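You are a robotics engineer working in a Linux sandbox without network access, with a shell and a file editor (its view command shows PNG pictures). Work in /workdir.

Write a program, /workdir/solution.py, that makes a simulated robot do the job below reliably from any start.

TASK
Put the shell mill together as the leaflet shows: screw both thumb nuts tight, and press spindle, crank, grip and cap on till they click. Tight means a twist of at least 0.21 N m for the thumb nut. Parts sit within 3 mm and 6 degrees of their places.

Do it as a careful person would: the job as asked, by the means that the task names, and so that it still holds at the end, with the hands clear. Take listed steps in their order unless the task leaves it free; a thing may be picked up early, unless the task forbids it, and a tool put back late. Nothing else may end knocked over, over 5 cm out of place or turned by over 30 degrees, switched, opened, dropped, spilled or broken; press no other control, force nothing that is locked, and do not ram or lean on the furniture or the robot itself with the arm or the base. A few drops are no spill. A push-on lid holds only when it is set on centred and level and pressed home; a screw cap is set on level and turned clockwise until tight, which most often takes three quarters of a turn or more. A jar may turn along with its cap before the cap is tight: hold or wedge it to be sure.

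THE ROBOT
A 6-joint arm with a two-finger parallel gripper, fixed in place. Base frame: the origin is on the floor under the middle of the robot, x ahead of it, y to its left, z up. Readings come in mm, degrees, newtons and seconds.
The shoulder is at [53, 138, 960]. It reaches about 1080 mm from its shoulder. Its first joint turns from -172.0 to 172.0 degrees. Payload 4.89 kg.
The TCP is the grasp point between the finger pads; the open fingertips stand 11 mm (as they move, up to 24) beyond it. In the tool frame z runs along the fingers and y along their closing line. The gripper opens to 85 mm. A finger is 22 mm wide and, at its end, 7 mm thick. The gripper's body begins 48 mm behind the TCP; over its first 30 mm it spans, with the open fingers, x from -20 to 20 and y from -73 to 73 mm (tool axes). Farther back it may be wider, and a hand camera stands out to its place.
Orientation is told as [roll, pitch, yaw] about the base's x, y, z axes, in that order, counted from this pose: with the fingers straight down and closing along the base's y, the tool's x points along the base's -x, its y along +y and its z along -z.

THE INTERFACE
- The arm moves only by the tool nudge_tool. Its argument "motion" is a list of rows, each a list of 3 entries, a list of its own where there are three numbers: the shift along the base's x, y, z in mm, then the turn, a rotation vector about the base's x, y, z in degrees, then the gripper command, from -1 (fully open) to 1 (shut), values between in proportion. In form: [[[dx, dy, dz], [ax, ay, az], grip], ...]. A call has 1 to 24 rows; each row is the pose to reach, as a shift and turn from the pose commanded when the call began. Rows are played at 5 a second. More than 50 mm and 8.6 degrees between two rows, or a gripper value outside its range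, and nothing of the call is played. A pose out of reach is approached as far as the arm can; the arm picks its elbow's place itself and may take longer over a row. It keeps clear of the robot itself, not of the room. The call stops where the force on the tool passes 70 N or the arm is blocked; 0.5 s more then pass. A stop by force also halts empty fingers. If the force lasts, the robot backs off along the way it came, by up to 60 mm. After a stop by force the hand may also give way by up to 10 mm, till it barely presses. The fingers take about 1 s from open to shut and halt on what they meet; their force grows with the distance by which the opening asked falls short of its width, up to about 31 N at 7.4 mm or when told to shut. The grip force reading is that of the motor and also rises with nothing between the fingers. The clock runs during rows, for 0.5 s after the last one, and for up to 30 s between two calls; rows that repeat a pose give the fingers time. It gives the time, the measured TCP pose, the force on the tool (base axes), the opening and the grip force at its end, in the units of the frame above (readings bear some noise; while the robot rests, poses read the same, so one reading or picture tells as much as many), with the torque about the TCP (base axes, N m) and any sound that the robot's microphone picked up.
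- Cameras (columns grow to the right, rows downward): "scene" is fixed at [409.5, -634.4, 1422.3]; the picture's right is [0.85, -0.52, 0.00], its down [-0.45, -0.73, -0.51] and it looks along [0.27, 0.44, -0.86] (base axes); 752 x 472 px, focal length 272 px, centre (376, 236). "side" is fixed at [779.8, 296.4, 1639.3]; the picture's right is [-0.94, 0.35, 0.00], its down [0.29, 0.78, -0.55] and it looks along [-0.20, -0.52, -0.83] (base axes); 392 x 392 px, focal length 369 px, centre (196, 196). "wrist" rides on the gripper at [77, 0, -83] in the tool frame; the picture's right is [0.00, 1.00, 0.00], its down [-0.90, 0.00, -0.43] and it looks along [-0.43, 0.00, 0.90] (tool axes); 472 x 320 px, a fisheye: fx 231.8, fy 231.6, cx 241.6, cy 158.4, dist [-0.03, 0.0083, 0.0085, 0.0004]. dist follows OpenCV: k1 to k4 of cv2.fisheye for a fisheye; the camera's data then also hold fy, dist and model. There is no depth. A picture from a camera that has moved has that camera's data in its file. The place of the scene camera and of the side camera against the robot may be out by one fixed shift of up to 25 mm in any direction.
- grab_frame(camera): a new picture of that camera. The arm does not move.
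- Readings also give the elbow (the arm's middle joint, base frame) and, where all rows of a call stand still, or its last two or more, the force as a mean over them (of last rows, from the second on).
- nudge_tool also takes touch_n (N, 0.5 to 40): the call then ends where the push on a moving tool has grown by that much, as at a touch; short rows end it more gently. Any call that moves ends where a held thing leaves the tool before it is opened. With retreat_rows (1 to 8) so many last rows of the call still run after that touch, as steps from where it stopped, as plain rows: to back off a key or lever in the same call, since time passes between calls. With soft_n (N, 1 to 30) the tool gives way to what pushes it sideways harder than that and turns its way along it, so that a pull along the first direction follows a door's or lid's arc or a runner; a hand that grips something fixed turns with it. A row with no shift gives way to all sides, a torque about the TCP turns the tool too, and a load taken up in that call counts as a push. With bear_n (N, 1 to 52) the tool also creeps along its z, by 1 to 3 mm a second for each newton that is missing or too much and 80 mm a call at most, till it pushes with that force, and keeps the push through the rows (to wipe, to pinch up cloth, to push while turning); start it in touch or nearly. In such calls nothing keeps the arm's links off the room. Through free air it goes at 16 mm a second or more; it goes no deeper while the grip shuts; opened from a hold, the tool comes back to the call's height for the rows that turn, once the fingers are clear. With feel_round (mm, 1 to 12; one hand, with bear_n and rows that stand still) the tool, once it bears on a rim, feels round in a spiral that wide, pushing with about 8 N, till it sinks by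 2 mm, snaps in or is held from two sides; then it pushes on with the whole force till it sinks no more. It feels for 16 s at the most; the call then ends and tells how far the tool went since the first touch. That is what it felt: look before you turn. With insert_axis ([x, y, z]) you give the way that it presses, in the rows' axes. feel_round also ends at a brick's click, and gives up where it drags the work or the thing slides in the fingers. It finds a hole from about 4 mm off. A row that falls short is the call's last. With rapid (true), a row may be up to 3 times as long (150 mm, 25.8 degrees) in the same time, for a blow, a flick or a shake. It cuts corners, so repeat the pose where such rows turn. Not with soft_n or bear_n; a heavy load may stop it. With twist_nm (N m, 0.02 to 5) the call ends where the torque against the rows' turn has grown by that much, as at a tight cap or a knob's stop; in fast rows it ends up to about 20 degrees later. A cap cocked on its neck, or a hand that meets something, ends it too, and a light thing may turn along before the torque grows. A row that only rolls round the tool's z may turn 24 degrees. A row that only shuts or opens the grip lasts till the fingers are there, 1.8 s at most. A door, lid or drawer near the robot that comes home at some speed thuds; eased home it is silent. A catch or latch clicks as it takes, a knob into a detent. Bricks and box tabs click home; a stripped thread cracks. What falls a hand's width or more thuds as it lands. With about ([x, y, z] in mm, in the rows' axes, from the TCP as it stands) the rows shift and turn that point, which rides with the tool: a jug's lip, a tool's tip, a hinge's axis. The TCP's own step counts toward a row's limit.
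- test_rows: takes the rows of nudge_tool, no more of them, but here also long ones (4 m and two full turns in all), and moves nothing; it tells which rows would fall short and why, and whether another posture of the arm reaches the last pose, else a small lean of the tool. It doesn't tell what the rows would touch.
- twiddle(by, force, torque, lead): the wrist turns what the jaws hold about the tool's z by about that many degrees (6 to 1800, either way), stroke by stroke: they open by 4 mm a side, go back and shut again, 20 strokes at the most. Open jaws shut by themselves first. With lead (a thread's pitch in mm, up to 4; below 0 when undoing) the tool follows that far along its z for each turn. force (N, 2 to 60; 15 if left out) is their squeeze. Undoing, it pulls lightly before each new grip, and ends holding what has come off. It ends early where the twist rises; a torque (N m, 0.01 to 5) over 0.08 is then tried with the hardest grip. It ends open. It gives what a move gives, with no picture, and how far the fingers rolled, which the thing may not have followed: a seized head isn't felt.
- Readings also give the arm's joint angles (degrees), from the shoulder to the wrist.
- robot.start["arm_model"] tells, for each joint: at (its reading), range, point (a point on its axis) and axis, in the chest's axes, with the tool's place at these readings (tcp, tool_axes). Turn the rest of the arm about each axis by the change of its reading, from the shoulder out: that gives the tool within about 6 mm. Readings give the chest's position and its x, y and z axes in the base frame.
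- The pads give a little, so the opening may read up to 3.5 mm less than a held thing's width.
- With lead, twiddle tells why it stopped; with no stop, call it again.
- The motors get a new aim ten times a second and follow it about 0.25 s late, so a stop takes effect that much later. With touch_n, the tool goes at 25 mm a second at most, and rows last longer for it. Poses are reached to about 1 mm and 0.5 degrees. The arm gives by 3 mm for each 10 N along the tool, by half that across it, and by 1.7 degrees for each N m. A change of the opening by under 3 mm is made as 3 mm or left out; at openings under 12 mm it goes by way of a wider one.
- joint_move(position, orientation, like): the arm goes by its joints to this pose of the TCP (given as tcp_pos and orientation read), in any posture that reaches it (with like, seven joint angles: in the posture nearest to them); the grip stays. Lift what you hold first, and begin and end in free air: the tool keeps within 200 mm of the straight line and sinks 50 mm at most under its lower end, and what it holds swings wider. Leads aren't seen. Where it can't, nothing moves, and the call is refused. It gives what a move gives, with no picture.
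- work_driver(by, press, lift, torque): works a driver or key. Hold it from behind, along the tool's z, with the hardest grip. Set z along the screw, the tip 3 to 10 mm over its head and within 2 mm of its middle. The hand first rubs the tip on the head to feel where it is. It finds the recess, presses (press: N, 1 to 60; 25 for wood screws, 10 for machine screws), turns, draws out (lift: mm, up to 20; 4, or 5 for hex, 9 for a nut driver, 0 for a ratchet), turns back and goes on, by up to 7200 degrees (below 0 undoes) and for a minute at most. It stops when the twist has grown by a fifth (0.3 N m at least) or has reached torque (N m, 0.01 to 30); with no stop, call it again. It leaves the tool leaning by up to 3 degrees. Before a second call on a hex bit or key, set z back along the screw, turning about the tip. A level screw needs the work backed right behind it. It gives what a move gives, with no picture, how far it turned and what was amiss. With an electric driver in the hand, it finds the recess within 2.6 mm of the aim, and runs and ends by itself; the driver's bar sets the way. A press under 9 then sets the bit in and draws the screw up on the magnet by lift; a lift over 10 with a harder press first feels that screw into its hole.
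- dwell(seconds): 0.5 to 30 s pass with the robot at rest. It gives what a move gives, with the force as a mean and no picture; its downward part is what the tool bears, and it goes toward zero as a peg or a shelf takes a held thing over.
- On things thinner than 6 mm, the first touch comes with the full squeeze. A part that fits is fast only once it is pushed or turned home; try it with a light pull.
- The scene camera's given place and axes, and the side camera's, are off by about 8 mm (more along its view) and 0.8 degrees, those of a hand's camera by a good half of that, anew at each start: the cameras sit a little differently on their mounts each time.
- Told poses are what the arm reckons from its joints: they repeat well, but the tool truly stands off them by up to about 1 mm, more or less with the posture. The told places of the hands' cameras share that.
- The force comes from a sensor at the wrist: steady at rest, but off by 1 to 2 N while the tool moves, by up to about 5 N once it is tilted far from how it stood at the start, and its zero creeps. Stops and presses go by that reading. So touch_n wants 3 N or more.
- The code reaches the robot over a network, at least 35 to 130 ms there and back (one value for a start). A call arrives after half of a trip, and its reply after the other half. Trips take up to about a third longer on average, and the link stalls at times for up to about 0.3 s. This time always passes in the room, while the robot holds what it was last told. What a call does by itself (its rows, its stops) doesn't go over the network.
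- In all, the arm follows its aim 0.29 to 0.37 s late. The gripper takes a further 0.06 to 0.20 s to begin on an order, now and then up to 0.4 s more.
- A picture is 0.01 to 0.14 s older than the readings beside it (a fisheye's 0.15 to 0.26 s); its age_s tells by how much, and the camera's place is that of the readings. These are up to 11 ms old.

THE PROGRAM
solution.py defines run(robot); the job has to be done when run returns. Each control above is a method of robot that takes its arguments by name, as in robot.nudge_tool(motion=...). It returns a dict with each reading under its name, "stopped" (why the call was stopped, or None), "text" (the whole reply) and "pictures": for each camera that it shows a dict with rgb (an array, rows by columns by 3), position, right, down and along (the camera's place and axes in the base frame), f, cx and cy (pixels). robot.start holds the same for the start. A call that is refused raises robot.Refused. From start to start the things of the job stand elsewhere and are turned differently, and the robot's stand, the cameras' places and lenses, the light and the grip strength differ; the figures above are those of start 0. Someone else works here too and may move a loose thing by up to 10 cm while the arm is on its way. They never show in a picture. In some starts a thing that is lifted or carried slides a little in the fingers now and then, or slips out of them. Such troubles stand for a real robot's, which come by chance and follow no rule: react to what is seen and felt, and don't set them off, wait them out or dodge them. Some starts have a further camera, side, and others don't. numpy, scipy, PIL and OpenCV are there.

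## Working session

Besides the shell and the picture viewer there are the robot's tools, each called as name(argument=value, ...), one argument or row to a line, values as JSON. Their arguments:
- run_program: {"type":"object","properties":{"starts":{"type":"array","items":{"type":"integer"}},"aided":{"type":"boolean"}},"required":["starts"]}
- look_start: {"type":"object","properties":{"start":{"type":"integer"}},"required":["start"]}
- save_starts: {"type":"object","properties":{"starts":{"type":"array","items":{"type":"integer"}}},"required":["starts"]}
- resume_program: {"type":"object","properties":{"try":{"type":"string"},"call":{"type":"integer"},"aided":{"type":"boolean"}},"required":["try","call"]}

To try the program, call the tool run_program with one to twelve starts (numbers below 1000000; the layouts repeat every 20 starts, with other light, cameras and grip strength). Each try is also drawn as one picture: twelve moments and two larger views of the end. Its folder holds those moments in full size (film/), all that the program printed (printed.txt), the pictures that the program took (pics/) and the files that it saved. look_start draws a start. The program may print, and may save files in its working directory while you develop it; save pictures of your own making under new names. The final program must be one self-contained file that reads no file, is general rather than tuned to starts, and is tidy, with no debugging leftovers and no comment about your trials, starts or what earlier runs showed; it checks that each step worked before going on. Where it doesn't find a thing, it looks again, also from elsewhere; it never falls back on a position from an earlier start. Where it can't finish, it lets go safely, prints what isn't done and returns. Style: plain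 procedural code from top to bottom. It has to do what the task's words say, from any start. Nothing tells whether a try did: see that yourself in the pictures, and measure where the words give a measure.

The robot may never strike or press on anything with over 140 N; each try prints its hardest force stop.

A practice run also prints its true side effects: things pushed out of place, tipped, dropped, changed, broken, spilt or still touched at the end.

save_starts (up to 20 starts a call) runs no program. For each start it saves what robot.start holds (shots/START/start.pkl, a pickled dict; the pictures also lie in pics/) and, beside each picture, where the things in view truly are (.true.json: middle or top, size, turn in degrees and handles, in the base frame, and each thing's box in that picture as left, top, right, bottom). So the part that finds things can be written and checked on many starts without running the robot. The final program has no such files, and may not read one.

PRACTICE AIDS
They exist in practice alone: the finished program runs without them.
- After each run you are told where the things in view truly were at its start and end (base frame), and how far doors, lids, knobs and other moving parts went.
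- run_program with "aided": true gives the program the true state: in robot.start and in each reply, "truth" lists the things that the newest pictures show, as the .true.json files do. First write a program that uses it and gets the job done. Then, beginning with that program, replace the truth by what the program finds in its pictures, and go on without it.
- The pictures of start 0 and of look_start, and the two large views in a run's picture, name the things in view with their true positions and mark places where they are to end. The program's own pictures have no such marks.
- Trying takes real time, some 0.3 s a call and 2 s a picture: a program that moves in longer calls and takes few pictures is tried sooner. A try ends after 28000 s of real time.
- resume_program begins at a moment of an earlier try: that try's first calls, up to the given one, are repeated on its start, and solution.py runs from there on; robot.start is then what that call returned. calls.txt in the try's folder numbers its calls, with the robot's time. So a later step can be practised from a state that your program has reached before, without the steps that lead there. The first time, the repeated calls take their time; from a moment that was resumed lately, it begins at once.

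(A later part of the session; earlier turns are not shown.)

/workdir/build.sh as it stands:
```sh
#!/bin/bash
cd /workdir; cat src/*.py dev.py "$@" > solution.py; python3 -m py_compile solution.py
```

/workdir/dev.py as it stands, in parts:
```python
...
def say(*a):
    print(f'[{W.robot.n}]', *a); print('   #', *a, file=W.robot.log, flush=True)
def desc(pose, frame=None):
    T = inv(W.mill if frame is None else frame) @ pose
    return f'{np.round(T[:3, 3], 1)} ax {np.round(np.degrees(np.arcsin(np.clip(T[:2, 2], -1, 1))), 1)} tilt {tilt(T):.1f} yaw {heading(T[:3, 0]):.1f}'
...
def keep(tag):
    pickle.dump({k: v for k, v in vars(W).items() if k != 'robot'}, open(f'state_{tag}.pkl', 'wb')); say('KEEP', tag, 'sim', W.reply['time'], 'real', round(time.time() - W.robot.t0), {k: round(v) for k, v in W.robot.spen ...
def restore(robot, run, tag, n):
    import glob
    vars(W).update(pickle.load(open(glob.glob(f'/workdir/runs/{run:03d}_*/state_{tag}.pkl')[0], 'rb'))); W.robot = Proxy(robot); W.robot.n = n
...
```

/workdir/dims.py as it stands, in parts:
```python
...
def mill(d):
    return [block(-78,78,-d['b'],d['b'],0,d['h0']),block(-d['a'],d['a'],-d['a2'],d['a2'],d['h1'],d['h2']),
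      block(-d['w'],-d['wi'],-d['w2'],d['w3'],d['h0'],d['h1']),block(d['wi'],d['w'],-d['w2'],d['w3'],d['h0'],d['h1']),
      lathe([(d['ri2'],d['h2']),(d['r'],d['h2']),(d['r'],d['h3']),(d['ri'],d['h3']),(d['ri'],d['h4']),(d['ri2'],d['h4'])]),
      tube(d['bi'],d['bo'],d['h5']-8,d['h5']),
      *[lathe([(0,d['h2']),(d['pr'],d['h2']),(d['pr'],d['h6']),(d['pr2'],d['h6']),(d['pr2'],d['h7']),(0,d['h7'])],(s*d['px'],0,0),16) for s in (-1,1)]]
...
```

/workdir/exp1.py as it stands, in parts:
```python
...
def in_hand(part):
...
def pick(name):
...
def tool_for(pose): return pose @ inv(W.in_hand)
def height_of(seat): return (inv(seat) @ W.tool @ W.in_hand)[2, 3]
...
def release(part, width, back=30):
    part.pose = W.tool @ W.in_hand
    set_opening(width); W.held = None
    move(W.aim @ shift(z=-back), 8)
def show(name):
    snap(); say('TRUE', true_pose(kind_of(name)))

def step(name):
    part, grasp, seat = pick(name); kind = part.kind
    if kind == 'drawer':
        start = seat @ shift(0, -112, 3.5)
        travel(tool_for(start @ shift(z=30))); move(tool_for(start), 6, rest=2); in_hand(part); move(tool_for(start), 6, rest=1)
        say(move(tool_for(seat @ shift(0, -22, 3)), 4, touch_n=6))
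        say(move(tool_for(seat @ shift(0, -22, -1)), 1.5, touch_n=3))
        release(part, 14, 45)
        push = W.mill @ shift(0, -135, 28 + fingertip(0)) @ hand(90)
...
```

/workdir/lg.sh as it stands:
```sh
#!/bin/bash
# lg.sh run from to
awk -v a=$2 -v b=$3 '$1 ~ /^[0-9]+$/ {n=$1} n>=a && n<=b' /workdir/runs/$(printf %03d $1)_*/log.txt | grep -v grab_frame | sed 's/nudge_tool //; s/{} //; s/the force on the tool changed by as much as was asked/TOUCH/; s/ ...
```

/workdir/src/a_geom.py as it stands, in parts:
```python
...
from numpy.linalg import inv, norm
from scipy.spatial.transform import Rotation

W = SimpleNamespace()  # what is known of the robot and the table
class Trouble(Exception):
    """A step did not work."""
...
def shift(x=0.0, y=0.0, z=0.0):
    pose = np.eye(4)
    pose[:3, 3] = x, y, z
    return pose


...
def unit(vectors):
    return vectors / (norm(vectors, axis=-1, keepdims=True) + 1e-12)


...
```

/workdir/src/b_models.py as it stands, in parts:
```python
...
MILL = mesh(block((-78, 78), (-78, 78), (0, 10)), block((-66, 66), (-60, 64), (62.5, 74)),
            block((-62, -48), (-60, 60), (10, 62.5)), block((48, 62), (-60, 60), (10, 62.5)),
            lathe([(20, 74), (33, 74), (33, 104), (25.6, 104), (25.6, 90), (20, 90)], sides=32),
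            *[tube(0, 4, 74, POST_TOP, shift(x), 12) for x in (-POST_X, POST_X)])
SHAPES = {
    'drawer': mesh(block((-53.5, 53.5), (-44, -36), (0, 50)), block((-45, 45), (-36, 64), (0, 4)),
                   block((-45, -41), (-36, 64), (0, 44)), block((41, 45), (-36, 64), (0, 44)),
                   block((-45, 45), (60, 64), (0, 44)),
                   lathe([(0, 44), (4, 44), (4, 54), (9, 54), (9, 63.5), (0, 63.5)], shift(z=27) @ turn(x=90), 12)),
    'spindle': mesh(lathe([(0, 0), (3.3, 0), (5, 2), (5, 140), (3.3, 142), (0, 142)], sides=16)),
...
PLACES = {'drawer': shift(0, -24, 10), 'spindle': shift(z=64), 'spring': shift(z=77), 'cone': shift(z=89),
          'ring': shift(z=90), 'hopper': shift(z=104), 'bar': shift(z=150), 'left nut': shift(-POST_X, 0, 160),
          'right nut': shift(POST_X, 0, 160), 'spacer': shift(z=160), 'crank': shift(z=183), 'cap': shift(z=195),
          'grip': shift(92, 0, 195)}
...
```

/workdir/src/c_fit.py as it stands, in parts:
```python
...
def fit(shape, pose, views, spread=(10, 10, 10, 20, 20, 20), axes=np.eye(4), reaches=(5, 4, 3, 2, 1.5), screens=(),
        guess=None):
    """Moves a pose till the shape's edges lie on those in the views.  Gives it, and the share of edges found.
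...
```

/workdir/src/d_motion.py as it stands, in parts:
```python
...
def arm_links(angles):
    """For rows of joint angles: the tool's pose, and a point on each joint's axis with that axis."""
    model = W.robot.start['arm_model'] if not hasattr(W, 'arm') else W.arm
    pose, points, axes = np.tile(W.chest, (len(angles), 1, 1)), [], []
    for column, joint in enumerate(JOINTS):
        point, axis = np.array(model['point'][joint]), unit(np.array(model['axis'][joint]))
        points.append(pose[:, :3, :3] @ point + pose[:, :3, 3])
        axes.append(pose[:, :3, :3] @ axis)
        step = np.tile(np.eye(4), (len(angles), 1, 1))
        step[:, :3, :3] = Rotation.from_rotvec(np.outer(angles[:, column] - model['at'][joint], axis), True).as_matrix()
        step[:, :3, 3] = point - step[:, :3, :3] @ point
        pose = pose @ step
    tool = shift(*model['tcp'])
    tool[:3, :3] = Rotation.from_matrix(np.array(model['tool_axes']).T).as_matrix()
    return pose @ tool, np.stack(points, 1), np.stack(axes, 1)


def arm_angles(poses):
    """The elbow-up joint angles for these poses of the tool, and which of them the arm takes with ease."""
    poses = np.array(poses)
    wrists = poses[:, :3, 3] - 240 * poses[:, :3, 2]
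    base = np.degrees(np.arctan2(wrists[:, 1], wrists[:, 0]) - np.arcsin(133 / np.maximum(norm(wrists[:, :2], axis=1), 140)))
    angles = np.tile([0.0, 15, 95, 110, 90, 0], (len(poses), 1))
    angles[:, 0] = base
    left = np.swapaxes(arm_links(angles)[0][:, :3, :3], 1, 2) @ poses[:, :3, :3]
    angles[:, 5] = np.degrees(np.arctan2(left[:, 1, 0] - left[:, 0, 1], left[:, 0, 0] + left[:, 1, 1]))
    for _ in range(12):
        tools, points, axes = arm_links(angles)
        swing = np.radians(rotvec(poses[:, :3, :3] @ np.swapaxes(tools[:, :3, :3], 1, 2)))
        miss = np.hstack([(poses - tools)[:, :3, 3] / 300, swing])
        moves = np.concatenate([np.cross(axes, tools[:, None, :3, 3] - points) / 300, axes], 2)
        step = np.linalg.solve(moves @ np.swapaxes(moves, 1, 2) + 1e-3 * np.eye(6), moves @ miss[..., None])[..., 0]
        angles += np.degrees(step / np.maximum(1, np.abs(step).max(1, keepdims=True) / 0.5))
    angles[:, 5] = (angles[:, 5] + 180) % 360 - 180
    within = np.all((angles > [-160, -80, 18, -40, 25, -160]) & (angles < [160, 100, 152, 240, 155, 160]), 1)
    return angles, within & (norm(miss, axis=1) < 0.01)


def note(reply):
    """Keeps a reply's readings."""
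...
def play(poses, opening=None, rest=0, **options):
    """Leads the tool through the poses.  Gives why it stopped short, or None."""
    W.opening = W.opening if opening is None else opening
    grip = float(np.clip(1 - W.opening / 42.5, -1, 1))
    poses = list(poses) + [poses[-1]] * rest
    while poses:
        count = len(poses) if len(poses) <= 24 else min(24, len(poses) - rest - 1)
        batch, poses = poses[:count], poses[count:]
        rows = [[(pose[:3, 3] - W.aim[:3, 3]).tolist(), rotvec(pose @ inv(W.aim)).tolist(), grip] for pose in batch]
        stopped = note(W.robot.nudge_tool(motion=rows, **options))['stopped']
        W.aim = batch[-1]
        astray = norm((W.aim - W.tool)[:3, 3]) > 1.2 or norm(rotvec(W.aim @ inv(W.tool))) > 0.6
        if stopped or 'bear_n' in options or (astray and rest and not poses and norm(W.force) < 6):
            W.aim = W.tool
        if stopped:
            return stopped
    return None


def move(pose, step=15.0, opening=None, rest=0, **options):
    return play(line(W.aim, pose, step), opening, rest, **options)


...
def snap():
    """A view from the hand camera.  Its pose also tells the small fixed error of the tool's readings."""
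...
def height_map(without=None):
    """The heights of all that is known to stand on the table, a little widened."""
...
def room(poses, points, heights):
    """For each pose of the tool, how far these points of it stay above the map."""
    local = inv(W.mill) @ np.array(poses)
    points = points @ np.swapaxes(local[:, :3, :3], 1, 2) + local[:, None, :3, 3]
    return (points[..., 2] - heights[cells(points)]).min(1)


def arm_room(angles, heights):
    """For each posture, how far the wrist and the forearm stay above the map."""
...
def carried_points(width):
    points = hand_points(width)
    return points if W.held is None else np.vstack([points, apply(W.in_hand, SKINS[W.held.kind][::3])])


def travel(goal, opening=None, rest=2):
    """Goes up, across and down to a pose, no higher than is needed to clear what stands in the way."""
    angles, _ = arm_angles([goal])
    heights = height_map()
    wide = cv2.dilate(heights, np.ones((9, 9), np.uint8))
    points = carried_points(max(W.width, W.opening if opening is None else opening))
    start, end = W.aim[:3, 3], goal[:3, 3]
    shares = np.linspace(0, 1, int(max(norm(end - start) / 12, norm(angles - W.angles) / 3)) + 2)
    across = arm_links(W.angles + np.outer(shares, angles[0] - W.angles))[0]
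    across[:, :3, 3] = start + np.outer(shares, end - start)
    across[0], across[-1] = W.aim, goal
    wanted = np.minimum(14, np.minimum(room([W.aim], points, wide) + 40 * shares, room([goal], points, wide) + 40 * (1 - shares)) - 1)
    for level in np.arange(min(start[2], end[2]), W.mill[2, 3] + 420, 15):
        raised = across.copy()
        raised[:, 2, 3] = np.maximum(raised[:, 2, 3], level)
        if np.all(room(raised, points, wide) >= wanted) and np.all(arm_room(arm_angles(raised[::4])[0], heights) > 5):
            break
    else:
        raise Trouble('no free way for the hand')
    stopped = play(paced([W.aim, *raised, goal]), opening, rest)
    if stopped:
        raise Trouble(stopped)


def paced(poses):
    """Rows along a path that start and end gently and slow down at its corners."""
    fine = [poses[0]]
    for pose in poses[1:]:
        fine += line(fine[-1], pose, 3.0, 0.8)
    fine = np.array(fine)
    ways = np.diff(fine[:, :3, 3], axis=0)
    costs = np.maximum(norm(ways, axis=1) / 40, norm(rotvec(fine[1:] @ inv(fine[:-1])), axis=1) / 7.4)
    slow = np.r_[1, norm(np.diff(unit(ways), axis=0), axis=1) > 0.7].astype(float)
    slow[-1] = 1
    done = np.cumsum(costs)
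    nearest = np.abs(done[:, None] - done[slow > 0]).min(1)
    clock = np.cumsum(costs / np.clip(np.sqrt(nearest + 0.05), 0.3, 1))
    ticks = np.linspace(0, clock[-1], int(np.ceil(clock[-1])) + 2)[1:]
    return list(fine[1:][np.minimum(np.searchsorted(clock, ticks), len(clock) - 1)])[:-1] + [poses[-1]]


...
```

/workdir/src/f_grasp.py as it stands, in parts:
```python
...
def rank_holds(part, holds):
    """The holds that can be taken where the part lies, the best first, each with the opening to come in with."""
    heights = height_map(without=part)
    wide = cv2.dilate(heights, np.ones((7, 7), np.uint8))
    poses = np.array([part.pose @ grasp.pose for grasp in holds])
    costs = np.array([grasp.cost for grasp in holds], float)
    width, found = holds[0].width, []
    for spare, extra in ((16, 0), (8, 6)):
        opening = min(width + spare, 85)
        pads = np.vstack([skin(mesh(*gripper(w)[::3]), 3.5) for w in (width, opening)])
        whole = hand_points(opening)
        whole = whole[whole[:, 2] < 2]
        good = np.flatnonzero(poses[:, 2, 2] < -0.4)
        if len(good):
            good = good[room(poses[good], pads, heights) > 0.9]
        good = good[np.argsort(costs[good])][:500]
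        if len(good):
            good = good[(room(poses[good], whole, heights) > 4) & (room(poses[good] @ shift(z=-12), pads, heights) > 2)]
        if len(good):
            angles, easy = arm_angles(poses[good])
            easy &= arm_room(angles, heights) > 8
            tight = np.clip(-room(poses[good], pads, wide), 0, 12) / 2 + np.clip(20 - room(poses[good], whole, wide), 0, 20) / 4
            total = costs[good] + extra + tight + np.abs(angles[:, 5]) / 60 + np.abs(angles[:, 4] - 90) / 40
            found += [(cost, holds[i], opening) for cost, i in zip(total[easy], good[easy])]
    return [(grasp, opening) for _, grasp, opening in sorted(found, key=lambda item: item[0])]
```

View /workdir/runs/008_start12/film.png

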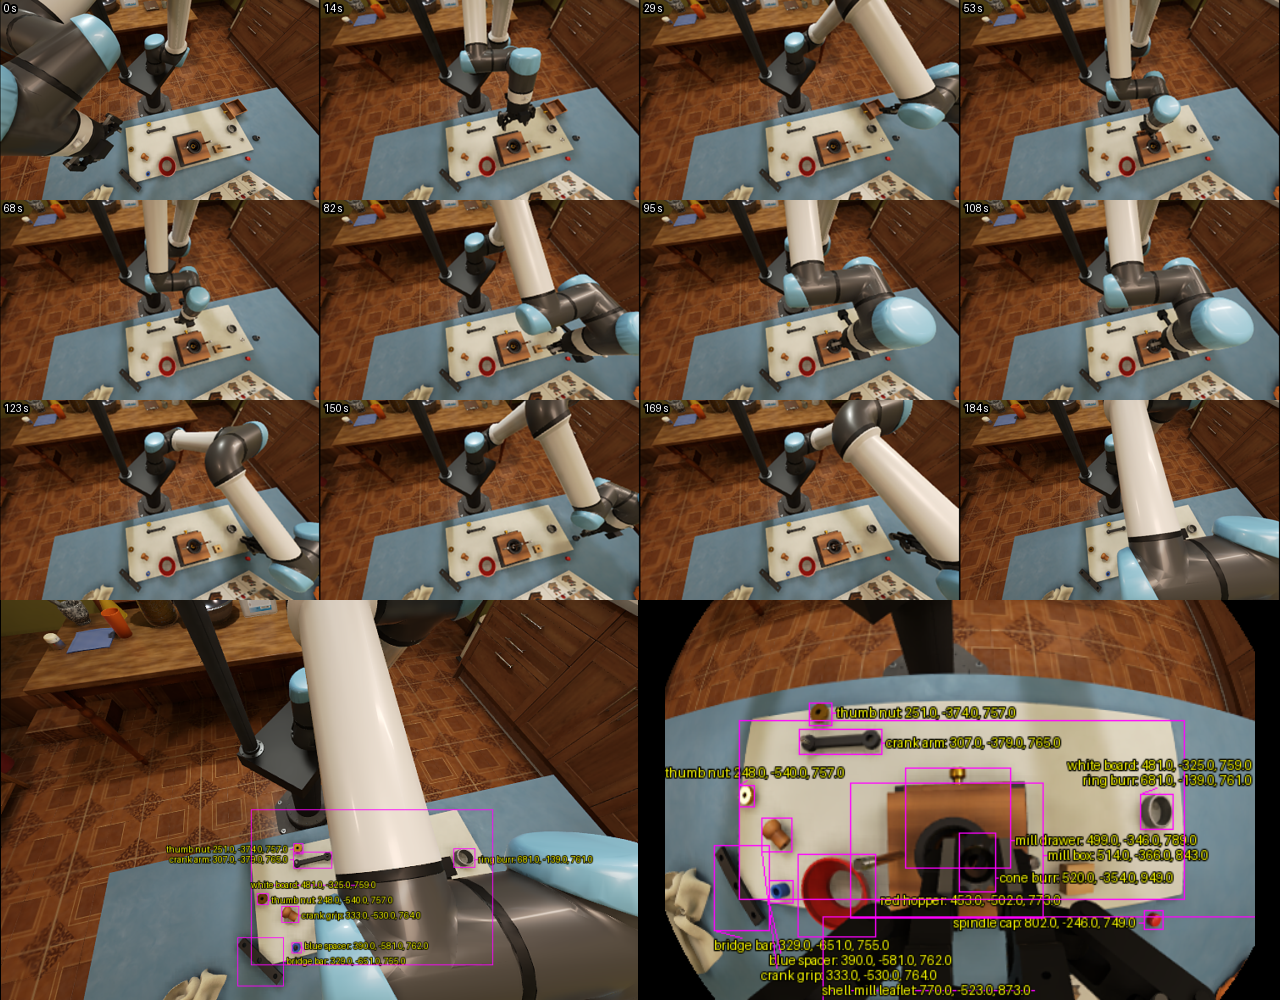

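```bash
cd /workdir; python3 - <<'E'
s=open('src/d_motion.py').read()
a=s.index('def travel('); b=s.index('def paced(')
new='''def roof(heights):
    """The taut line over evenly spaced heights."""
    corners = [0]
    while corners[-1] < len(heights) - 1:
        rest = heights[corners[-1] + 1:] - heights[corners[-1]]
        corners.append(corners[-1] + 1 + np.argmax(rest / np.arange(1, len(rest) + 1)))
    return np.interp(np.arange(len(heights)), corners, heights[corners])


def way_to(goal, opening):
    """A path to a pose, no higher than is needed to clear what stands in the way, and within the arm's reach."""
    angles, heights = arm_angles([goal])[0][0], height_map()
    wide = cv2.dilate(heights, np.ones((9, 9), np.uint8))
    points = carried_points(max(W.width, opening))
    start, end = W.aim[:3, 3], goal[:3, 3]
    shares = np.linspace(0, 1, int(max(norm(end - start) / 12, norm(angles - W.angles) / 3)) + 3)
    path = arm_links(W.angles + np.outer(shares, angles - W.angles))[0]
    path[0], path[-1] = W.aim, goal
    ends = room([W.aim, goal], points, wide)
    wanted = np.minimum(14, np.minimum(ends[0] + 40 * shares, ends[1] + 40 * (1 - shares)) - 1)
    outward = unit((start + end) * [1, 1, 0])
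    for bend in (0, 60, -60, 130, -130, 220):
        path[:, :3, 3] = start + np.outer(shares, end - start) - bend * np.outer(np.sin(np.pi * shares), outward)
        for _ in range(2):
            lack = np.maximum(wanted - room(path, points, wide), 6 - arm_room(arm_angles(path)[0], heights))
            lack = np.maximum(np.r_[0, lack[1:-1], 0], 0)
            path[:, 2, 3] = roof(path[:, 2, 3] + np.maximum(lack, np.maximum(np.roll(lack, 1), np.roll(lack, -1))))
        if arm_angles(path, slack=8)[1].all():
            return [W.aim, *path, goal]
    raise Trouble('there is no free way for the hand')


def travel(goal, opening=None, rest=2):
    """Goes to a pose through free air."""
    opening = W.opening if opening is None else opening
    stopped = play(paced(way_to(goal, opening)), opening, rest)
    if stopped or (rest and norm((W.tool - goal)[:3, 3]) > 5):
        raise Trouble(stopped or 'the arm did not get there')


'''
s=s[:a]+new+s[b:]
s=s.replace("def arm_angles(poses):","def arm_angles(poses, slack=0):")
s=s.replace("np.all((angles > [-160, -80, 18, -40, 25, -160]) & (angles < [160, 100, 152, 240, 155, 160]), 1)","np.all((angles + slack > [-160, -80, 22, -40, 25, -160]) & (angles - slack < [160, 100, 150, 240, 155, 160]), 1)")
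s=s.replace("    model = W.robot.start['arm_model'] if not hasattr(W, 'arm') else W.arm\n","    model = W.arm\n")
s=s.replace("""        stopped = note(W.robot.nudge_tool(motion=rows, **options))['stopped']
""","""        reply = note(W.robot.nudge_tool(motion=rows, **options))
        stopped = reply['stopped'] or ('out of reach' if 'out of reach' in reply['text'] else None)
""")
open('src/d_motion.py','w').write(s)
E
python3 - <<'E'
import pickle
d=pickle.load(open('/workdir/shots/12/start.pkl','rb'))
print(d['arm_model']); print(d.keys())
E
cat > body.py <<'E'
def run(robot):
    restore(robot, 8, 'spring', 80)
    for name in list(PLACES)[3:7]:
        step(name)
E
./build.sh exp1.py body.py
```

```text
{'at': [-84.22, 9.53, 0.0, 91.86, 101.41, 90.0, -84.21], 'range': [[-170.0, 170.0], [-95.0, 112.0], [0.0, 0.0], [2.0, 164.0], [-66.0, 273.0], [-170.0, 170.0], [-175.0, 175.0]], 'point': [[60.0, 0.0, 0.0], [197.3, 13.9, 0.0], [197.3, 13.9, 0.0], [74.0, -69.3, 419.1], [112.7, -451.6, 341.7], [239.1, -438.8, 341.7], [249.1, -538.3, 241.7]], 'axis': [[0.0, 0.0, 1.0], [0.9949, 0.1006, 0.0], [0.0, 0.0, 0.0], [0.9949, 0.1006, 0.0], [-0.9949, -0.1006, 0.0], [-0.1006, 0.9949, -0.0003], [0.0001, -0.0002, -1.0]], 'slides': [False, False, False, False, False, False, False], 'tcp': [249.1, -538.4, 99.7], 'tool_axes': [[-1.0, 0.0002, -0.0001], [0.0002, 1.0, -0.0002], [0.0001, -0.0002, -1.0]]}
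dict_keys(['stopped', 'text', 'time', 'tcp_pos', 'orientation', 'contact_force', 'torque', 'width', 'grasp_force', 'joint angles', 'elbow', 'chest position', 'chest axes', 'pictures', 'arm_model'])
```

resume_program(
  try="008_start12",
  call=80,
  aided=true,
)

```text
start 12: the program crashed; ended at 176 s after 18 calls; force stops 0; side effects: sm cone is still touched; picture: runs/009_start12/film.png
truly, at the start (base frame, mm): mill drawer middle [646.0, -21.0, 775.0], turned -37.0 degrees; coil spring middle [749.0, -168.0, 756.0], turned 151.0 degrees; cone burr middle [819.0, -113.0, 754.0], turned 76.0 degrees; ring burr middle [681.0, -139.0, 761.0], turned 4.0 degrees; red hopper middle [453.0, -502.0, 773.0], turned -153.0 degrees; bridge bar middle [329.0, -651.0, 755.0], turned 176.0 degrees; blue spacer middle [390.0, -581.0, 762.0], turned -127.0 degrees; mill spindle middle [643.0, -290.0, 821.0], turned -135.0 degrees; thumb nut middle [251.0, -374.0, 757.0], turned 150.0 degrees; thumb nut middle [248.0, -540.0, 757.0], turned -102.0 degrees; crank arm middle [307.0, -379.0, 765.0], turned -135.0 degrees; crank grip middle [333.0, -530.0, 764.0], turned -67.0 degrees; spindle cap middle [802.0, -246.0, 749.0], turned 163.0 degrees; straining cloth middle [261.0, -828.0, 760.0], its own corners [[277.0, -764.0, 741.0], [195.0, -824.0, 741.0], [221.0, -900.0, 741.0], [370.0, -802.0, 741.0]], 29% lying open; mill box middle [516.0, -361.0, 839.0], turned -135.0 degrees; white board middle [481.0, -325.0, 759.0], turned -135.0 degrees
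truly, at the end (base frame, mm): mill drawer middle [500.0, -344.0, 785.0], turned -133.0 degrees; coil spring middle [518.0, -361.0, 833.0], turned 143.0 degrees; cone burr middle [518.0, -361.0, 874.0], turned 68.0 degrees; ring burr middle [681.0, -139.0, 761.0], turned 4.0 degrees; red hopper middle [453.0, -502.0, 773.0], turned -153.0 degrees; bridge bar middle [329.0, -651.0, 755.0], turned 176.0 degrees; blue spacer middle [390.0, -581.0, 762.0], turned -127.0 degrees; mill spindle middle [518.0, -361.0, 886.0], turned -142.0 degrees; thumb nut middle [251.0, -374.0, 757.0], turned 150.0 degrees; thumb nut middle [248.0, -540.0, 757.0], turned -102.0 degrees; crank arm middle [307.0, -379.0, 765.0], turned -135.0 degrees; crank grip middle [333.0, -530.0, 764.0], turned -67.0 degrees; spindle cap middle [802.0, -246.0, 749.0], turned 163.0 degrees; mill box middle [518.0, -361.0, 839.0], turned -134.0 degrees; white board middle [481.0, -325.0, 759.0], turned -135.0 degrees; shell mill leaflet middle [770.0, -523.0, 873.0], turned -127.0 degrees
[84] cone fit [-389.1   39.8   -9.3] ax [-0.3 -0.2] tilt 0.4 yaw -151.8 0.76 mid [-389.13   39.71    4.67] [('cone', [-389.1, 38.3, 3.0], 0, 76.0)]
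[84] hold [ 0.  0. 24.] 240 33 33 2.5999999999999996 0.41
[87] down None
[88] width 17.7 17
[91] in hand cone [-1.32  0.1   1.35] [0.69 0.59 0.2 ] 0.69 pose [-389.    39.6   29.1] ax [-0.7  0.7] tilt 0.9 yaw -154.2 [('cone', [-389.1, 38.3, 43.0], 0, 75.0)]
[94] in hand cone [-0.05  0.02 -0.19] [-0.41  0.82 -0.1 ] 0.57 pose [ -0.4  -0.  211.4] ax [0.3 1.1] tilt 1.1 yaw -150.4 [('cone', [-0.2, -1.4, 224.0], 0, 79.0)]
[95] above [ -0.1   0.2 209. ] ax [-0.2  0.2] tilt 0.3 yaw -150.2
[97] stopped in row 24: the force on the tool changed by as much as was asked; the commanded pose now lies on the row's line, as far along as the tool got height 21.606579448630193 [ 2.4 -0.2  0.3]
Traceback (most recent call last):
  File "solution.py", line 809, in run
    step(name)
    ~~~~^^^^^^
  File "solution.py", line 793, in step
    if height_of(seat) > stop + 9 and kind != 'crank': snap(); raise Trouble('stuck')
                                                               ^^^^^^^^^^^^^^^^^^^^^^
<run_path>.Trouble: stuck
```

```bash
cd /workdir; ./lg.sh 9 90 110 240; ls runs/009_start12 runs/009_start12/pics
```

```text
90 9 t 161.6 p [-388.7 45.8 76.1] F [-0.6 1.2 -0.5] T [0.06, 0.08, 0.02] w 17.7 33.3 
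 # in hand cone [-1.32 0.1 1.35] [0.69 0.59 0.2 ] 0.69 pose [-389. 39.6 29.1] ax [-0.7 0.7] tilt 0.9 yaw -154.2 [('cone', [-389.1, 38.3, 43.0], 0, 75.0)]
92 16 t 165.7 p [ 0. 6.7 263.5] F [-1.3 0.6 -0.1] T [-0.08, 0.11, 0.08] w 17.7 34.0 
93 4 t 167.2 p [ -0.3 6.6 256.6] F [-1. 0.1 0.2] T [-0.12, 0.01, 0.06] w 17.7 34.0 
 # in hand cone [-0.05 0.02 -0.19] [-0.41 0.82 -0.1 ] 0.57 pose [ -0.4 -0. 211.4] ax [0.3 1.1] tilt 1.1 yaw -150.4 [('cone', [-0.2, -1.4, 224.0], 0, 79.0)]
95 3 t 168.6 p [ -0.2 6.7 254.1] F [-0.8 0.4 0.2] T [-0.06, 0.02, 0.03] w 17.7 34.0 
 # above [ -0.1 0.2 209. ] ax [-0.2 0.2] tilt 0.3 yaw -150.2
96 5 {'touch_n': 6} t 170.2 p [ -0.6 7.2 244.4] F [-3.4 2.3 1.4] T [-0.03, -0.06, 0.04] w 17.7 33.7 
97 24 {'touch_n': 6} t 175.8 p [ -0.6 6.9 155.7] F [-1.6 1.8 0.3] T [-0.07, 0.05, 0.05] w 16.7 33.9 stopped in row 24: TOUCH
 # stopped in row 24: TOUCH height 21.606579448630193 [ 2.4 -0.2 0.3]
runs/009_start12:
calls.txt
d084_cone.png
d091_hand_cone.png
d094_hand_cone.png
film
film.png
log.txt
pics
printed.txt
solution.py

runs/009_start12/pics:
102_wrist.json
102_wrist.png
105_wrist.json
105_wrist.png
107_wrist.json
107_wrist.png
113_wrist.json
113_wrist.png
115_wrist.json
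115_wrist.png
119_wrist.json
119_wrist.png
124_wrist.json
124_wrist.png
```

```bash
cd /workdir; python3 - <<'E'
s=open('exp1.py').read()
a=s.index('def step(name):')
s=s[:a]+'''def refit_mill():
    view = snap()
    screens = [(SHAPES[p.kind], p.pose) for p in W.parts if p.name] + ([(SHAPES[W.held.kind], view.tool @ W.in_hand)] if W.held else [])
    pose, share = fit(MILL, W.mill, [view], (3, 3, .01, .01, .01, 2), reaches=(5, 4, 3, 2, 1.5), screens=screens)
    sp = fit(SHAPES['spindle'], pose @ PLACES['spindle'], [view], (3, 3, .01, .01, .01, .01), reaches=(4, 3, 2, 1.5), screens=[x for x in screens if x[0] is not SHAPES['spindle']] + [(MILL, pose)])
    say('mill', desc(pose), round(share, 2), 'spindle', desc(sp[0]), round(sp[1], 2), [(t['centre'], t['yaw']) for t in W.robot.truth if t['name'] == 'mill box'])
    change = pose @ inv(W.mill)
    for p in W.parts:
        if p.name: p.pose = change @ p.pose
    W.mill = pose
    return change

def sink(seat, height, step, rest_force):
    while True:
        before = height_of(seat)
        stopped = move(shift(z=height - (inv(seat) @ W.aim @ W.in_hand)[2, 3]) @ W.aim, step, touch_n=5, rest=2)
        push = (W.force - rest_force) * [1, 1, 0]
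        say('sink', bool(stopped), round(height_of(seat), 1), (W.force - rest_force) @ W.mill[:3, :3])
        if norm(push) > 1.5: move(shift(*push * .15 + .3 * unit(push)) @ W.aim, rest=1)
        if not stopped: return True
        if before - height_of(seat) < 1: return False
        step = min(step, 1.5)

def step(name):
    part, grasp, seat = pick(name); kind = part.kind
    entry = {'spindle': 13, 'spring': 129, 'cone': 117, 'ring': 116, 'hopper': 102, 'bar': 56, 'nut': 18, 'spacer': 46, 'crank': 23, 'cap': 11, 'grip': 18}[kind]
    stop = {'spring': 28, 'cone': 0, 'ring': 6.5}.get(kind, -1)
    travel(tool_for(seat @ shift(z=entry + (35 if kind in ('spindle', 'crank', 'cap', 'grip', 'nut', 'spacer') else 12))))
    move(tool_for(seat @ shift(z=entry + 5)), 6, rest=2); in_hand(part); seat = refit_mill() @ seat
    move(tool_for(seat @ shift(z=entry + 3)), 3, rest=3); say('above', desc(W.tool @ W.in_hand))
    f0 = W.force
    ok = sink(seat, max(entry - 9, stop), 1.5, f0)
    if ok and entry - 9 > stop + 8: ok = sink(seat, stop + 8, 4, f0)
    if ok and entry - 9 > stop: sink(seat, stop, 1.5, f0)
    if height_of(seat) > stop + 9 and kind != 'crank': snap(); keep('stuck'); raise Trouble('stuck')
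    if kind in ('spindle', 'crank', 'cap', 'grip'):
        keep('before_' + kind)
        move(shift(z=-6) @ W.aim, 1.0, touch_n=12)
        say('pressed', height_of(seat), W.force)
    if kind == 'nut':
        keep('before_' + name.replace(' ', '_'))
        for i in range(4):
            r = note(W.robot.twiddle(by=1800, force=25, torque=.26, lead=1.25)); W.aim = W.tool; W.opening = W.width
            say(r['text'].split('\\n')[-3:], height_of(seat), desc(W.tool))
            if r['stopped']: break
    else: in_hand(part)
    release(part, grasp.width + 10, 25)
    part.pose, part.name = seat, name
    move(shift(z=20) @ W.aim, 10, rest=2); show(name); keep(name.replace(' ', '_'))
'''
open('exp1.py','w').write(s)
E
./build.sh exp1.py body.py
```

```text
(no output)
```

resume_program(
  try="008_start12",
  call=80,
  aided=true,
)

```text
start 12: the program crashed; ended at 152 s after 4 calls; force stops 0; side effects: none; picture: runs/010_start12/film.png
truly, at the start (base frame, mm): mill drawer middle [646.0, -21.0, 775.0], turned -37.0 degrees; coil spring middle [749.0, -168.0, 756.0], turned 151.0 degrees; cone burr middle [819.0, -113.0, 754.0], turned 76.0 degrees; ring burr middle [681.0, -139.0, 761.0], turned 4.0 degrees; red hopper middle [453.0, -502.0, 773.0], turned -153.0 degrees; bridge bar middle [329.0, -651.0, 755.0], turned 176.0 degrees; blue spacer middle [390.0, -581.0, 762.0], turned -127.0 degrees; mill spindle middle [643.0, -290.0, 821.0], turned -135.0 degrees; thumb nut middle [251.0, -374.0, 757.0], turned 150.0 degrees; thumb nut middle [248.0, -540.0, 757.0], turned -102.0 degrees; crank arm middle [307.0, -379.0, 765.0], turned -135.0 degrees; crank grip middle [333.0, -530.0, 764.0], turned -67.0 degrees; spindle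 cap middle [802.0, -246.0, 749.0], turned 163.0 degrees; straining cloth middle [261.0, -828.0, 760.0], its own corners [[277.0, -764.0, 741.0], [195.0, -824.0, 741.0], [221.0, -900.0, 741.0], [370.0, -802.0, 741.0]], 29% lying open; mill box middle [516.0, -361.0, 839.0], turned -135.0 degrees; white board middle [481.0, -325.0, 759.0], turned -135.0 degrees
truly, at the end (base frame, mm): mill drawer middle [500.0, -344.0, 785.0], turned -133.0 degrees; coil spring middle [517.0, -361.0, 833.0], turned 147.0 degrees; cone burr middle [819.0, -113.0, 754.0], turned 76.0 degrees; ring burr middle [681.0, -139.0, 761.0], turned 4.0 degrees; red hopper middle [453.0, -502.0, 773.0], turned -153.0 degrees; bridge bar middle [329.0, -651.0, 755.0], turned 176.0 degrees; blue spacer middle [390.0, -581.0, 762.0], turned -127.0 degrees; mill spindle middle [517.0, -362.0, 886.0], turned -141.0 degrees; thumb nut middle [251.0, -374.0, 757.0], turned 150.0 degrees; thumb nut middle [248.0, -540.0, 757.0], turned -102.0 degrees; crank arm middle [307.0, -379.0, 765.0], turned -135.0 degrees; crank grip middle [333.0, -530.0, 764.0], turned -67.0 degrees; spindle cap middle [802.0, -246.0, 749.0], turned 163.0 degrees; orange t-shirt middle [1183.0, -222.0, 770.0], its own corners (two of the hem, then the upper outer ends) [[1143.0, -152.0, 742.0], [1155.0, -234.0, 744.0], [1114.0, -274.0, 741.0], [1207.0, -120.0, 741.0]], the middle of its top edge [1235.0, -309.0, 749.0], 18% lying open; shell mill leaflet middle [770.0, -523.0, 873.0], turned -127.0 degrees; mill box middle [517.0, -362.0, 839.0], turned -134.0 degrees
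[84] cone fit [-389.    39.8   -9.5] ax [ 0.1 -0.4] tilt 0.4 yaw -144.3 0.78 mid [-389.     39.72    4.54] [('cone', [-389.1, 38.3, 3.0], 0, 76.0)]
[84] hold [ 0.  0. 24.] 240 33 33 2.5999999999999996 0.45
Traceback (most recent call last):
  File "solution.py", line 824, in run
    step(name)
    ~~~~^^^^^^
  File "solution.py", line 796, in step
    part, grasp, seat = pick(name); kind = part.kind
                        ~~~~^^^^^^
  File "solution.py", line 749, in pick
    travel(goal @ shift(z=-45), opening)
    ~~~~~~^^^^^^^^^^^^^^^^^^^^^^^^^^^^^^
  File "solution.py", line 524, in travel
    stopped = play(paced(way_to(goal, opening)), opening, rest)
                         ~~~~~~^^^^^^^^^^^^^^^
  File "solution.py", line 518, in way_to
    raise Trouble('there is no free way for the hand')
<run_path>.Trouble: there is no free way for the hand
```

```bash
cd /workdir; python3 - <<'E'
s=open('src/f_grasp.py').read()
s=s.replace("""            easy &= arm_room(angles, heights) > 8
""","""            farthest, within = arm_angles(shift(z=40) @ poses[good] @ shift(z=-45))
            easy &= within & (arm_room(angles, heights) > 8)
""")
s=s.replace("""np.abs(angles[:, 4] - 90) / 40
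""","""np.abs(angles[:, 4] - 90) / 40
            total += np.clip(55 - farthest[:, 2], 0, None) / 6
""")
open('src/f_grasp.py','w').write(s)
E
./build.sh exp1.py body.py
```

```text
(no output)
```

resume_program(
  try="008_start12",
  call=80,
  aided=true,
)

```text
start 12: the program crashed; ended at 189 s after 26 calls; force stops 1, the hardest at 70 N; side effects: sm base tipped; sm base is still touched; picture: runs/011_start12/film.png
truly, at the start (base frame, mm): mill drawer middle [646.0, -21.0, 775.0], turned -37.0 degrees; coil spring middle [749.0, -168.0, 756.0], turned 151.0 degrees; cone burr middle [819.0, -113.0, 754.0], turned 76.0 degrees; ring burr middle [681.0, -139.0, 761.0], turned 4.0 degrees; red hopper middle [453.0, -502.0, 773.0], turned -153.0 degrees; bridge bar middle [329.0, -651.0, 755.0], turned 176.0 degrees; blue spacer middle [390.0, -581.0, 762.0], turned -127.0 degrees; mill spindle middle [643.0, -290.0, 821.0], turned -135.0 degrees; thumb nut middle [251.0, -374.0, 757.0], turned 150.0 degrees; thumb nut middle [248.0, -540.0, 757.0], turned -102.0 degrees; crank arm middle [307.0, -379.0, 765.0], turned -135.0 degrees; crank grip middle [333.0, -530.0, 764.0], turned -67.0 degrees; spindle cap middle [802.0, -246.0, 749.0], turned 163.0 degrees; straining cloth middle [261.0, -828.0, 760.0], its own corners [[277.0, -764.0, 741.0], [195.0, -824.0, 741.0], [221.0, -900.0, 741.0], [370.0, -802.0, 741.0]], 29% lying open; mill box middle [516.0, -361.0, 839.0], turned -135.0 degrees; white board middle [481.0, -325.0, 759.0], turned -135.0 degrees
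truly, at the end (base frame, mm): mill drawer middle [546.0, -305.0, 825.0], turned -120.0 degrees; cone burr middle [588.0, -278.0, 877.0], turned 132.0 degrees; ring burr middle [681.0, -139.0, 761.0], turned 4.0 degrees; red hopper middle [453.0, -502.0, 773.0], turned -153.0 degrees; bridge bar middle [329.0, -651.0, 755.0], turned 176.0 degrees; blue spacer middle [391.0, -581.0, 762.0], turned -127.0 degrees; mill spindle middle [599.0, -259.0, 902.0], turned -130.0 degrees; thumb nut middle [251.0, -374.0, 757.0], turned 150.0 degrees; thumb nut middle [249.0, -539.0, 757.0], turned -102.0 degrees; crank arm middle [308.0, -378.0, 765.0], turned -135.0 degrees; crank grip middle [334.0, -529.0, 764.0], turned -67.0 degrees; spindle cap middle [802.0, -246.0, 749.0], turned 163.0 degrees; mill box middle [583.0, -287.0, 867.0], turned -120.0 degrees; white board middle [481.0, -325.0, 759.0], turned -135.0 degrees; shell mill leaflet middle [770.0, -523.0, 873.0], turned -127.0 degrees
[84] cone fit [-388.9   39.8   -9.4] ax [-0.1 -0.5] tilt 0.5 yaw -145.0 0.78 mid [-388.96   39.7     4.58] [('cone', [-389.1, 38.3, 3.0], 0, 76.0)]
[84] hold [ 0.  0. 24.] 195 33 33 2.5999999999999996 0.44
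[87] down None
[88] width 16.7 17
[91] in hand cone [-1.3   0.16  1.44] [0.22 0.54 0.03] 0.68 pose [-388.8   40.2   28.5] ax [0.2 0.5] tilt 0.5 yaw -145.2 [('cone', [-389.1, 38.3, 43.0], 0, 72.0)]
[94] in hand cone [ 0.33  0.09 -0.78] [0.96 0.48 0.18] 0.6 pose [ -0.2  -0.5 212. ] ax [-1.1  0.4] tilt 1.1 yaw -104.4 [('cone', [-0.2, -1.4, 223.0], 0, 112.0)]
[95] mill [-0.1  0.6  0. ] ax [-0.  0.] tilt 0.0 yaw 0.3 0.74 spindle [ 0.1 -0.  64. ] ax [-0.  0.] tilt 0.0 yaw 0.3 0.76 [([517.0, -361.0, 839.0], -135.0)]
[96] above [ -0.    0.1 209.1] ax [-0.2 -0. ] tilt 0.2 yaw -105.1
[97] sink False 108.6 [-0.2   0.11 -0.08]
[99] sink False 8.2 [-0.06 -0.13 -0.3 ]
[100] sink False 0.7 [ 0.12 -0.16  0.69]
[101] in hand cone [ 0.93 -0.01  0.09] [1.01 3.61 0.16] 0.37 pose [ 0.2 -1.6 90.4] ax [-1.1  3.6] tilt 3.7 yaw -104.8 [('cone', [0.6, -1.3, 102.0], 0, 112.0)]
[105] TRUE [('cone', [0.6, -1.3, 102.0], 0, 112.0)]
[105] KEEP cone sim 186.5 real 65 {'nudge_tool': 55, 'grab_frame': 9}
Traceback (most recent call last):
  File "solution.py", line 826, in run
    step(name)
    ~~~~^^^^^^
  File "solution.py", line 798, in step
    part, grasp, seat = pick(name); kind = part.kind
                        ~~~~^^^^^^
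  File "solution.py", line 743, in pick
    examine(part)
    ~~~~~~~^^^^^^
  File "solution.py", line 720, in examine
    travel(camera_pose(mid, yaw, pitch, d), rest=3); views.append(snap())
    ~~~~~~^^^^^^^^^^^^^^^^^^^^^^^^^^^^^^^^^^^^^^^^^
  File "solution.py", line 526, in travel
    raise Trouble(stopped or 'the arm did not get there')
<run_path>.Trouble: stopped in row 8: the force on the tool passed its limit at 70 N (the readings are from after the stop); the commanded pose is now the measured one
```

```bash
cd /workdir; ./lg.sh 11 100 110 200; python3 - <<'E'
s=open('src/d_motion.py').read()
s=s.replace("""    ends = room([W.aim, goal], points, wide)
    wanted = np.minimum(14, np.minimum(ends[0] + 40 * shares, ends[1] + 40 * (1 - shares)) - 1)
""","")
s=s.replace("""            lack = np.maximum(wanted - room(path, points, wide), 6 - arm_room(arm_angles(path)[0], heights))
            lack = np.maximum(np.r_[0, lack[1:-1], 0], 0)
            path[:, 2, 3] = roof(path[:, 2, 3] + np.maximum(lack, np.maximum(np.roll(lack, 1), np.roll(lack, -1))))
""","""            lack = np.maximum(12 - room(path, points, wide), 6 - arm_room(arm_angles(path)[0], heights))
            path[:, 2, 3] = roof(path[:, 2, 3] + maximum_filter1d(np.maximum(lack, 0), 3))
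""")
s=s.replace("""    path[0], path[-1] = W.aim, goal
    outward""","""    path[0], path[-1] = W.aim, goal
    outward""")
open('src/d_motion.py','w').write(s)
s=open('src/a_geom.py').read()
s=s.replace("from scipy.spatial.transform","from scipy.ndimage import maximum_filter1d\nfrom scipy.spatial.transform")
open('src/a_geom.py','w').write(s)
E
cat > body.py <<'E'
def run(robot):
    restore(robot, 11, 'cone', 105)
    for name in list(PLACES)[4:7]:
        step(name)
E
./build.sh exp1.py body.py
```

```text
100 8 {'touch_n': 5} t 181.6 p [ -0.2 6.3 135.2] F [-1.1 0.6 1.4] T [-0.1, 0.06, 0.08] w 16.4 33.9 
 # sink False 0.7 [ 0.12 -0.16 0.69]
 # in hand cone [ 0.93 -0.01 0.09] [1.01 3.61 0.16] 0.37 pose [ 0.2 -1.6 90.4] ax [-1.1 3.6] tilt 3.7 yaw -104.8 [('cone', [0.6, -1.3, 102.0], 0, 112.0)]
102 3 t 183.4 p [ -0.2 6.3 135.3] F [-1.6 0.4 1.2] T [-0.15, 0.07, 0.12] w 27.3 0.0 
103 4 t 185.0 p [ -0.7 19.3 155.8] F [-0.6 0.2 0.3] T [-0.04, 0.03, 0.03] w 27.3 0.2 
104 4 t 186.5 p [ -0.6 19.3 175.8] F [-0.5 0.6 0.1] T [0.02, 0.06, 0.01] w 27.3 0.0 
 # TRUE [('cone', [0.6, -1.3, 102.0], 0, 112.0)]
106 14 t 188.7 p [-144.9 0.5 168.8] F [-1.5 10.3 -2.2] T [0.15, 0.36, 0.38] w 32.5 0.6 stops so far: 1, the hardest at 70 N | stopped in row 8: the force on the tool passed its limit at 70 N (the read
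```

resume_program(
  try="011_start12",
  call=105,
  aided=true,
)

```text
start 12: the program ran to its end; ended at 305 s after 73 calls; force stops 0; side effects: none; picture: runs/012_start12/film.png
truly, at the start (base frame, mm): mill drawer middle [646.0, -21.0, 775.0], turned -37.0 degrees; coil spring middle [749.0, -168.0, 756.0], turned 151.0 degrees; cone burr middle [819.0, -113.0, 754.0], turned 76.0 degrees; ring burr middle [681.0, -139.0, 761.0], turned 4.0 degrees; red hopper middle [453.0, -502.0, 773.0], turned -153.0 degrees; bridge bar middle [329.0, -651.0, 755.0], turned 176.0 degrees; blue spacer middle [390.0, -581.0, 762.0], turned -127.0 degrees; mill spindle middle [643.0, -290.0, 821.0], turned -135.0 degrees; thumb nut middle [251.0, -374.0, 757.0], turned 150.0 degrees; thumb nut middle [248.0, -540.0, 757.0], turned -102.0 degrees; crank arm middle [307.0, -379.0, 765.0], turned -135.0 degrees; crank grip middle [333.0, -530.0, 764.0], turned -67.0 degrees; spindle cap middle [802.0, -246.0, 749.0], turned 163.0 degrees; straining cloth middle [261.0, -828.0, 760.0], its own corners [[277.0, -764.0, 741.0], [195.0, -824.0, 741.0], [221.0, -900.0, 741.0], [370.0, -802.0, 741.0]], 29% lying open; mill box middle [516.0, -361.0, 839.0], turned -135.0 degrees; white board middle [481.0, -325.0, 759.0], turned -135.0 degrees
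truly, at the end (base frame, mm): mill drawer middle [499.0, -344.0, 785.0], turned -134.0 degrees; cone burr middle [516.0, -361.0, 853.0], turned 112.0 degrees; ring burr middle [517.0, -361.0, 851.0], turned -15.0 degrees; red hopper middle [516.0, -360.0, 877.0], turned 144.0 degrees; bridge bar middle [517.0, -362.0, 905.0], turned -135.0 degrees; blue spacer middle [390.0, -581.0, 762.0], turned -127.0 degrees; mill spindle middle [517.0, -361.0, 886.0], turned -142.0 degrees; thumb nut middle [251.0, -374.0, 757.0], turned 150.0 degrees; thumb nut middle [248.0, -540.0, 757.0], turned -102.0 degrees; crank arm middle [307.0, -379.0, 765.0], turned -135.0 degrees; crank grip middle [333.0, -530.0, 764.0], turned -67.0 degrees; spindle cap middle [802.0, -246.0, 749.0], turned 163.0 degrees; mill box middle [517.0, -361.0, 839.0], turned -135.0 degrees; white board middle [481.0, -325.0, 759.0], turned -135.0 degrees; shell mill leaflet middle [770.0, -523.0, 873.0], turned -127.0 degrees
-16.0)]
[130] TRUE [('ring', [-0.2, -0.7, 100.0], 0, -15.0)]
[130] KEEP ring sim 227.3 real 71 {'nudge_tool': 58, 'grab_frame': 13}
[134] hopper fit [145.6  53.3   0.4] ax [-0.2  0.2] tilt 0.3 yaw -18.4 0.91 mid [145.48  53.43  23.41] [('hopper', [145.3, 52.5, 22.0], 0, -153.0)]
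[134] hold [-41.   0.  46.] 90 28 20 0 0.15
[137] down None
[138] width 3.1 4
[141] in hand hopper [-6.69  1.29  0.25] [-3.74 -1.91 -0.44] 0.9 pose [145.3  60.4  36.4] ax [ 2.7 -3.1] tilt 4.1 yaw -19.8 [('hopper', [146.0, 57.4, 59.0], 4, -146.0)]
[144] in hand hopper [-0.08  0.19 -0.17] [-0.22 -0.05 -0.05] 0.89 pose [ -0.9   0.4 210.8] ax [ 0.1 -0.4] tilt 0.4 yaw -90.1 [('hopper', [-1.6, -0.7, 233.0], 1, 144.0)]
[145] mill [-0.  -0.3 -0. ] ax [0. 0.] tilt 0.0 yaw -0.1 0.8 spindle [ 0.3 -0.1 64. ] ax [0. 0.] tilt 0.0 yaw -0.1 0.71 [([517.0, -361.0, 839.0], -135.0)]
[146] above [ -0.9  -0.  208.7] ax [0.2 0.1] tilt 0.2 yaw -90.1
[147] sink False 93.2 [0.03 0.01 0.04]
[148] sink False 6.8 [ 0.29  0.15 -0.01]
[149] sink False -0.4 [0.18 0.02 0.39]
[150] in hand hopper [-1.95 -2.02  1.89] [-2.49 -3.17 -0.43] 0.65 pose [  2.   -1.7 101.1] ax [-3.  -2.4] tilt 3.8 yaw -90.7 [('hopper', [-0.2, -1.8, 126.0], 0, 144.0)]
[154] TRUE [('hopper', [-0.2, -1.8, 126.0], 0, 144.0)]
[154] KEEP hopper sim 266.0 real 137 {'nudge_tool': 112, 'grab_frame': 24}
[158] bar fit [338.8  70.4   0.1] ax [-0.3 -0.5] tilt 0.6 yaw -49.6 0.77 mid [338.73  70.38   5.12] [('bar', [338.4, 69.1, 4.0], 0, 176.0)]
[158] hold [-30.   0.  10.] 180 0 38 0.5 0.09
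[161] down None
[162] width 22.0 22
[165] in hand bar [-0.24  0.16 -1.07] [ 0.56  0.6  -0.15] 0.72 pose [338.9  70.8  41.2] ax [-0.8  0. ] tilt 0.8 yaw -49.5 [('bar', [339.1, 69.8, 44.0], 0, 176.0)]
[168] in hand bar [0.13 0.05 0.21] [ 0.45 -0.3   0.08] 0.69 pose [  0.6   0.3 211.1] ax [ 0.1 -0.3] tilt 0.3 yaw 0.1 [('bar', [1.3, -0.4, 214.0], 1, -134.0)]
[169] mill [0.1 0.4 0. ] ax [-0.  0.] tilt 0.0 yaw -0.1 0.88 spindle [ 0.1  0.4 64. ] ax [-0.  0.] tilt 0.0 yaw -0.1 0.0 [([517.0, -361.0, 839.0], -135.0)]
[170] above [  0.7   0.7 209.5] ax [-0.2  0.2] tilt 0.3 yaw 0.1
[171] sink False 47.6 [-0.14 -0.11  0.3 ]
[172] sink False 7.5 [-0.25  0.07  0.03]
[173] sink False 1.3 [ 0.13 -0.9   4.39]
[174] in hand bar [0.02 0.05 0.45] [-0.23 -0.38  0.02] 0.63 pose [  0.3   0.2 150.7] ax [0.1 0.4] tilt 0.4 yaw 0.1 [('bar', [0.5, -0.1, 154.0], 1, -135.0)]
[178] TRUE [('bar', [0.5, -0.1, 154.0], 0, -135.0)]
[178] KEEP bar sim 304.4 real 202 {'nudge_tool': 166, 'grab_frame': 33}
```

```bash
cd /workdir; cat > body.py <<'E'
def run(robot):
    restore(robot, 12, 'bar', 178)
    for name in list(PLACES)[7:]:
        step(name)
E
./build.sh exp1.py body.py
```

```text
(no output)
```

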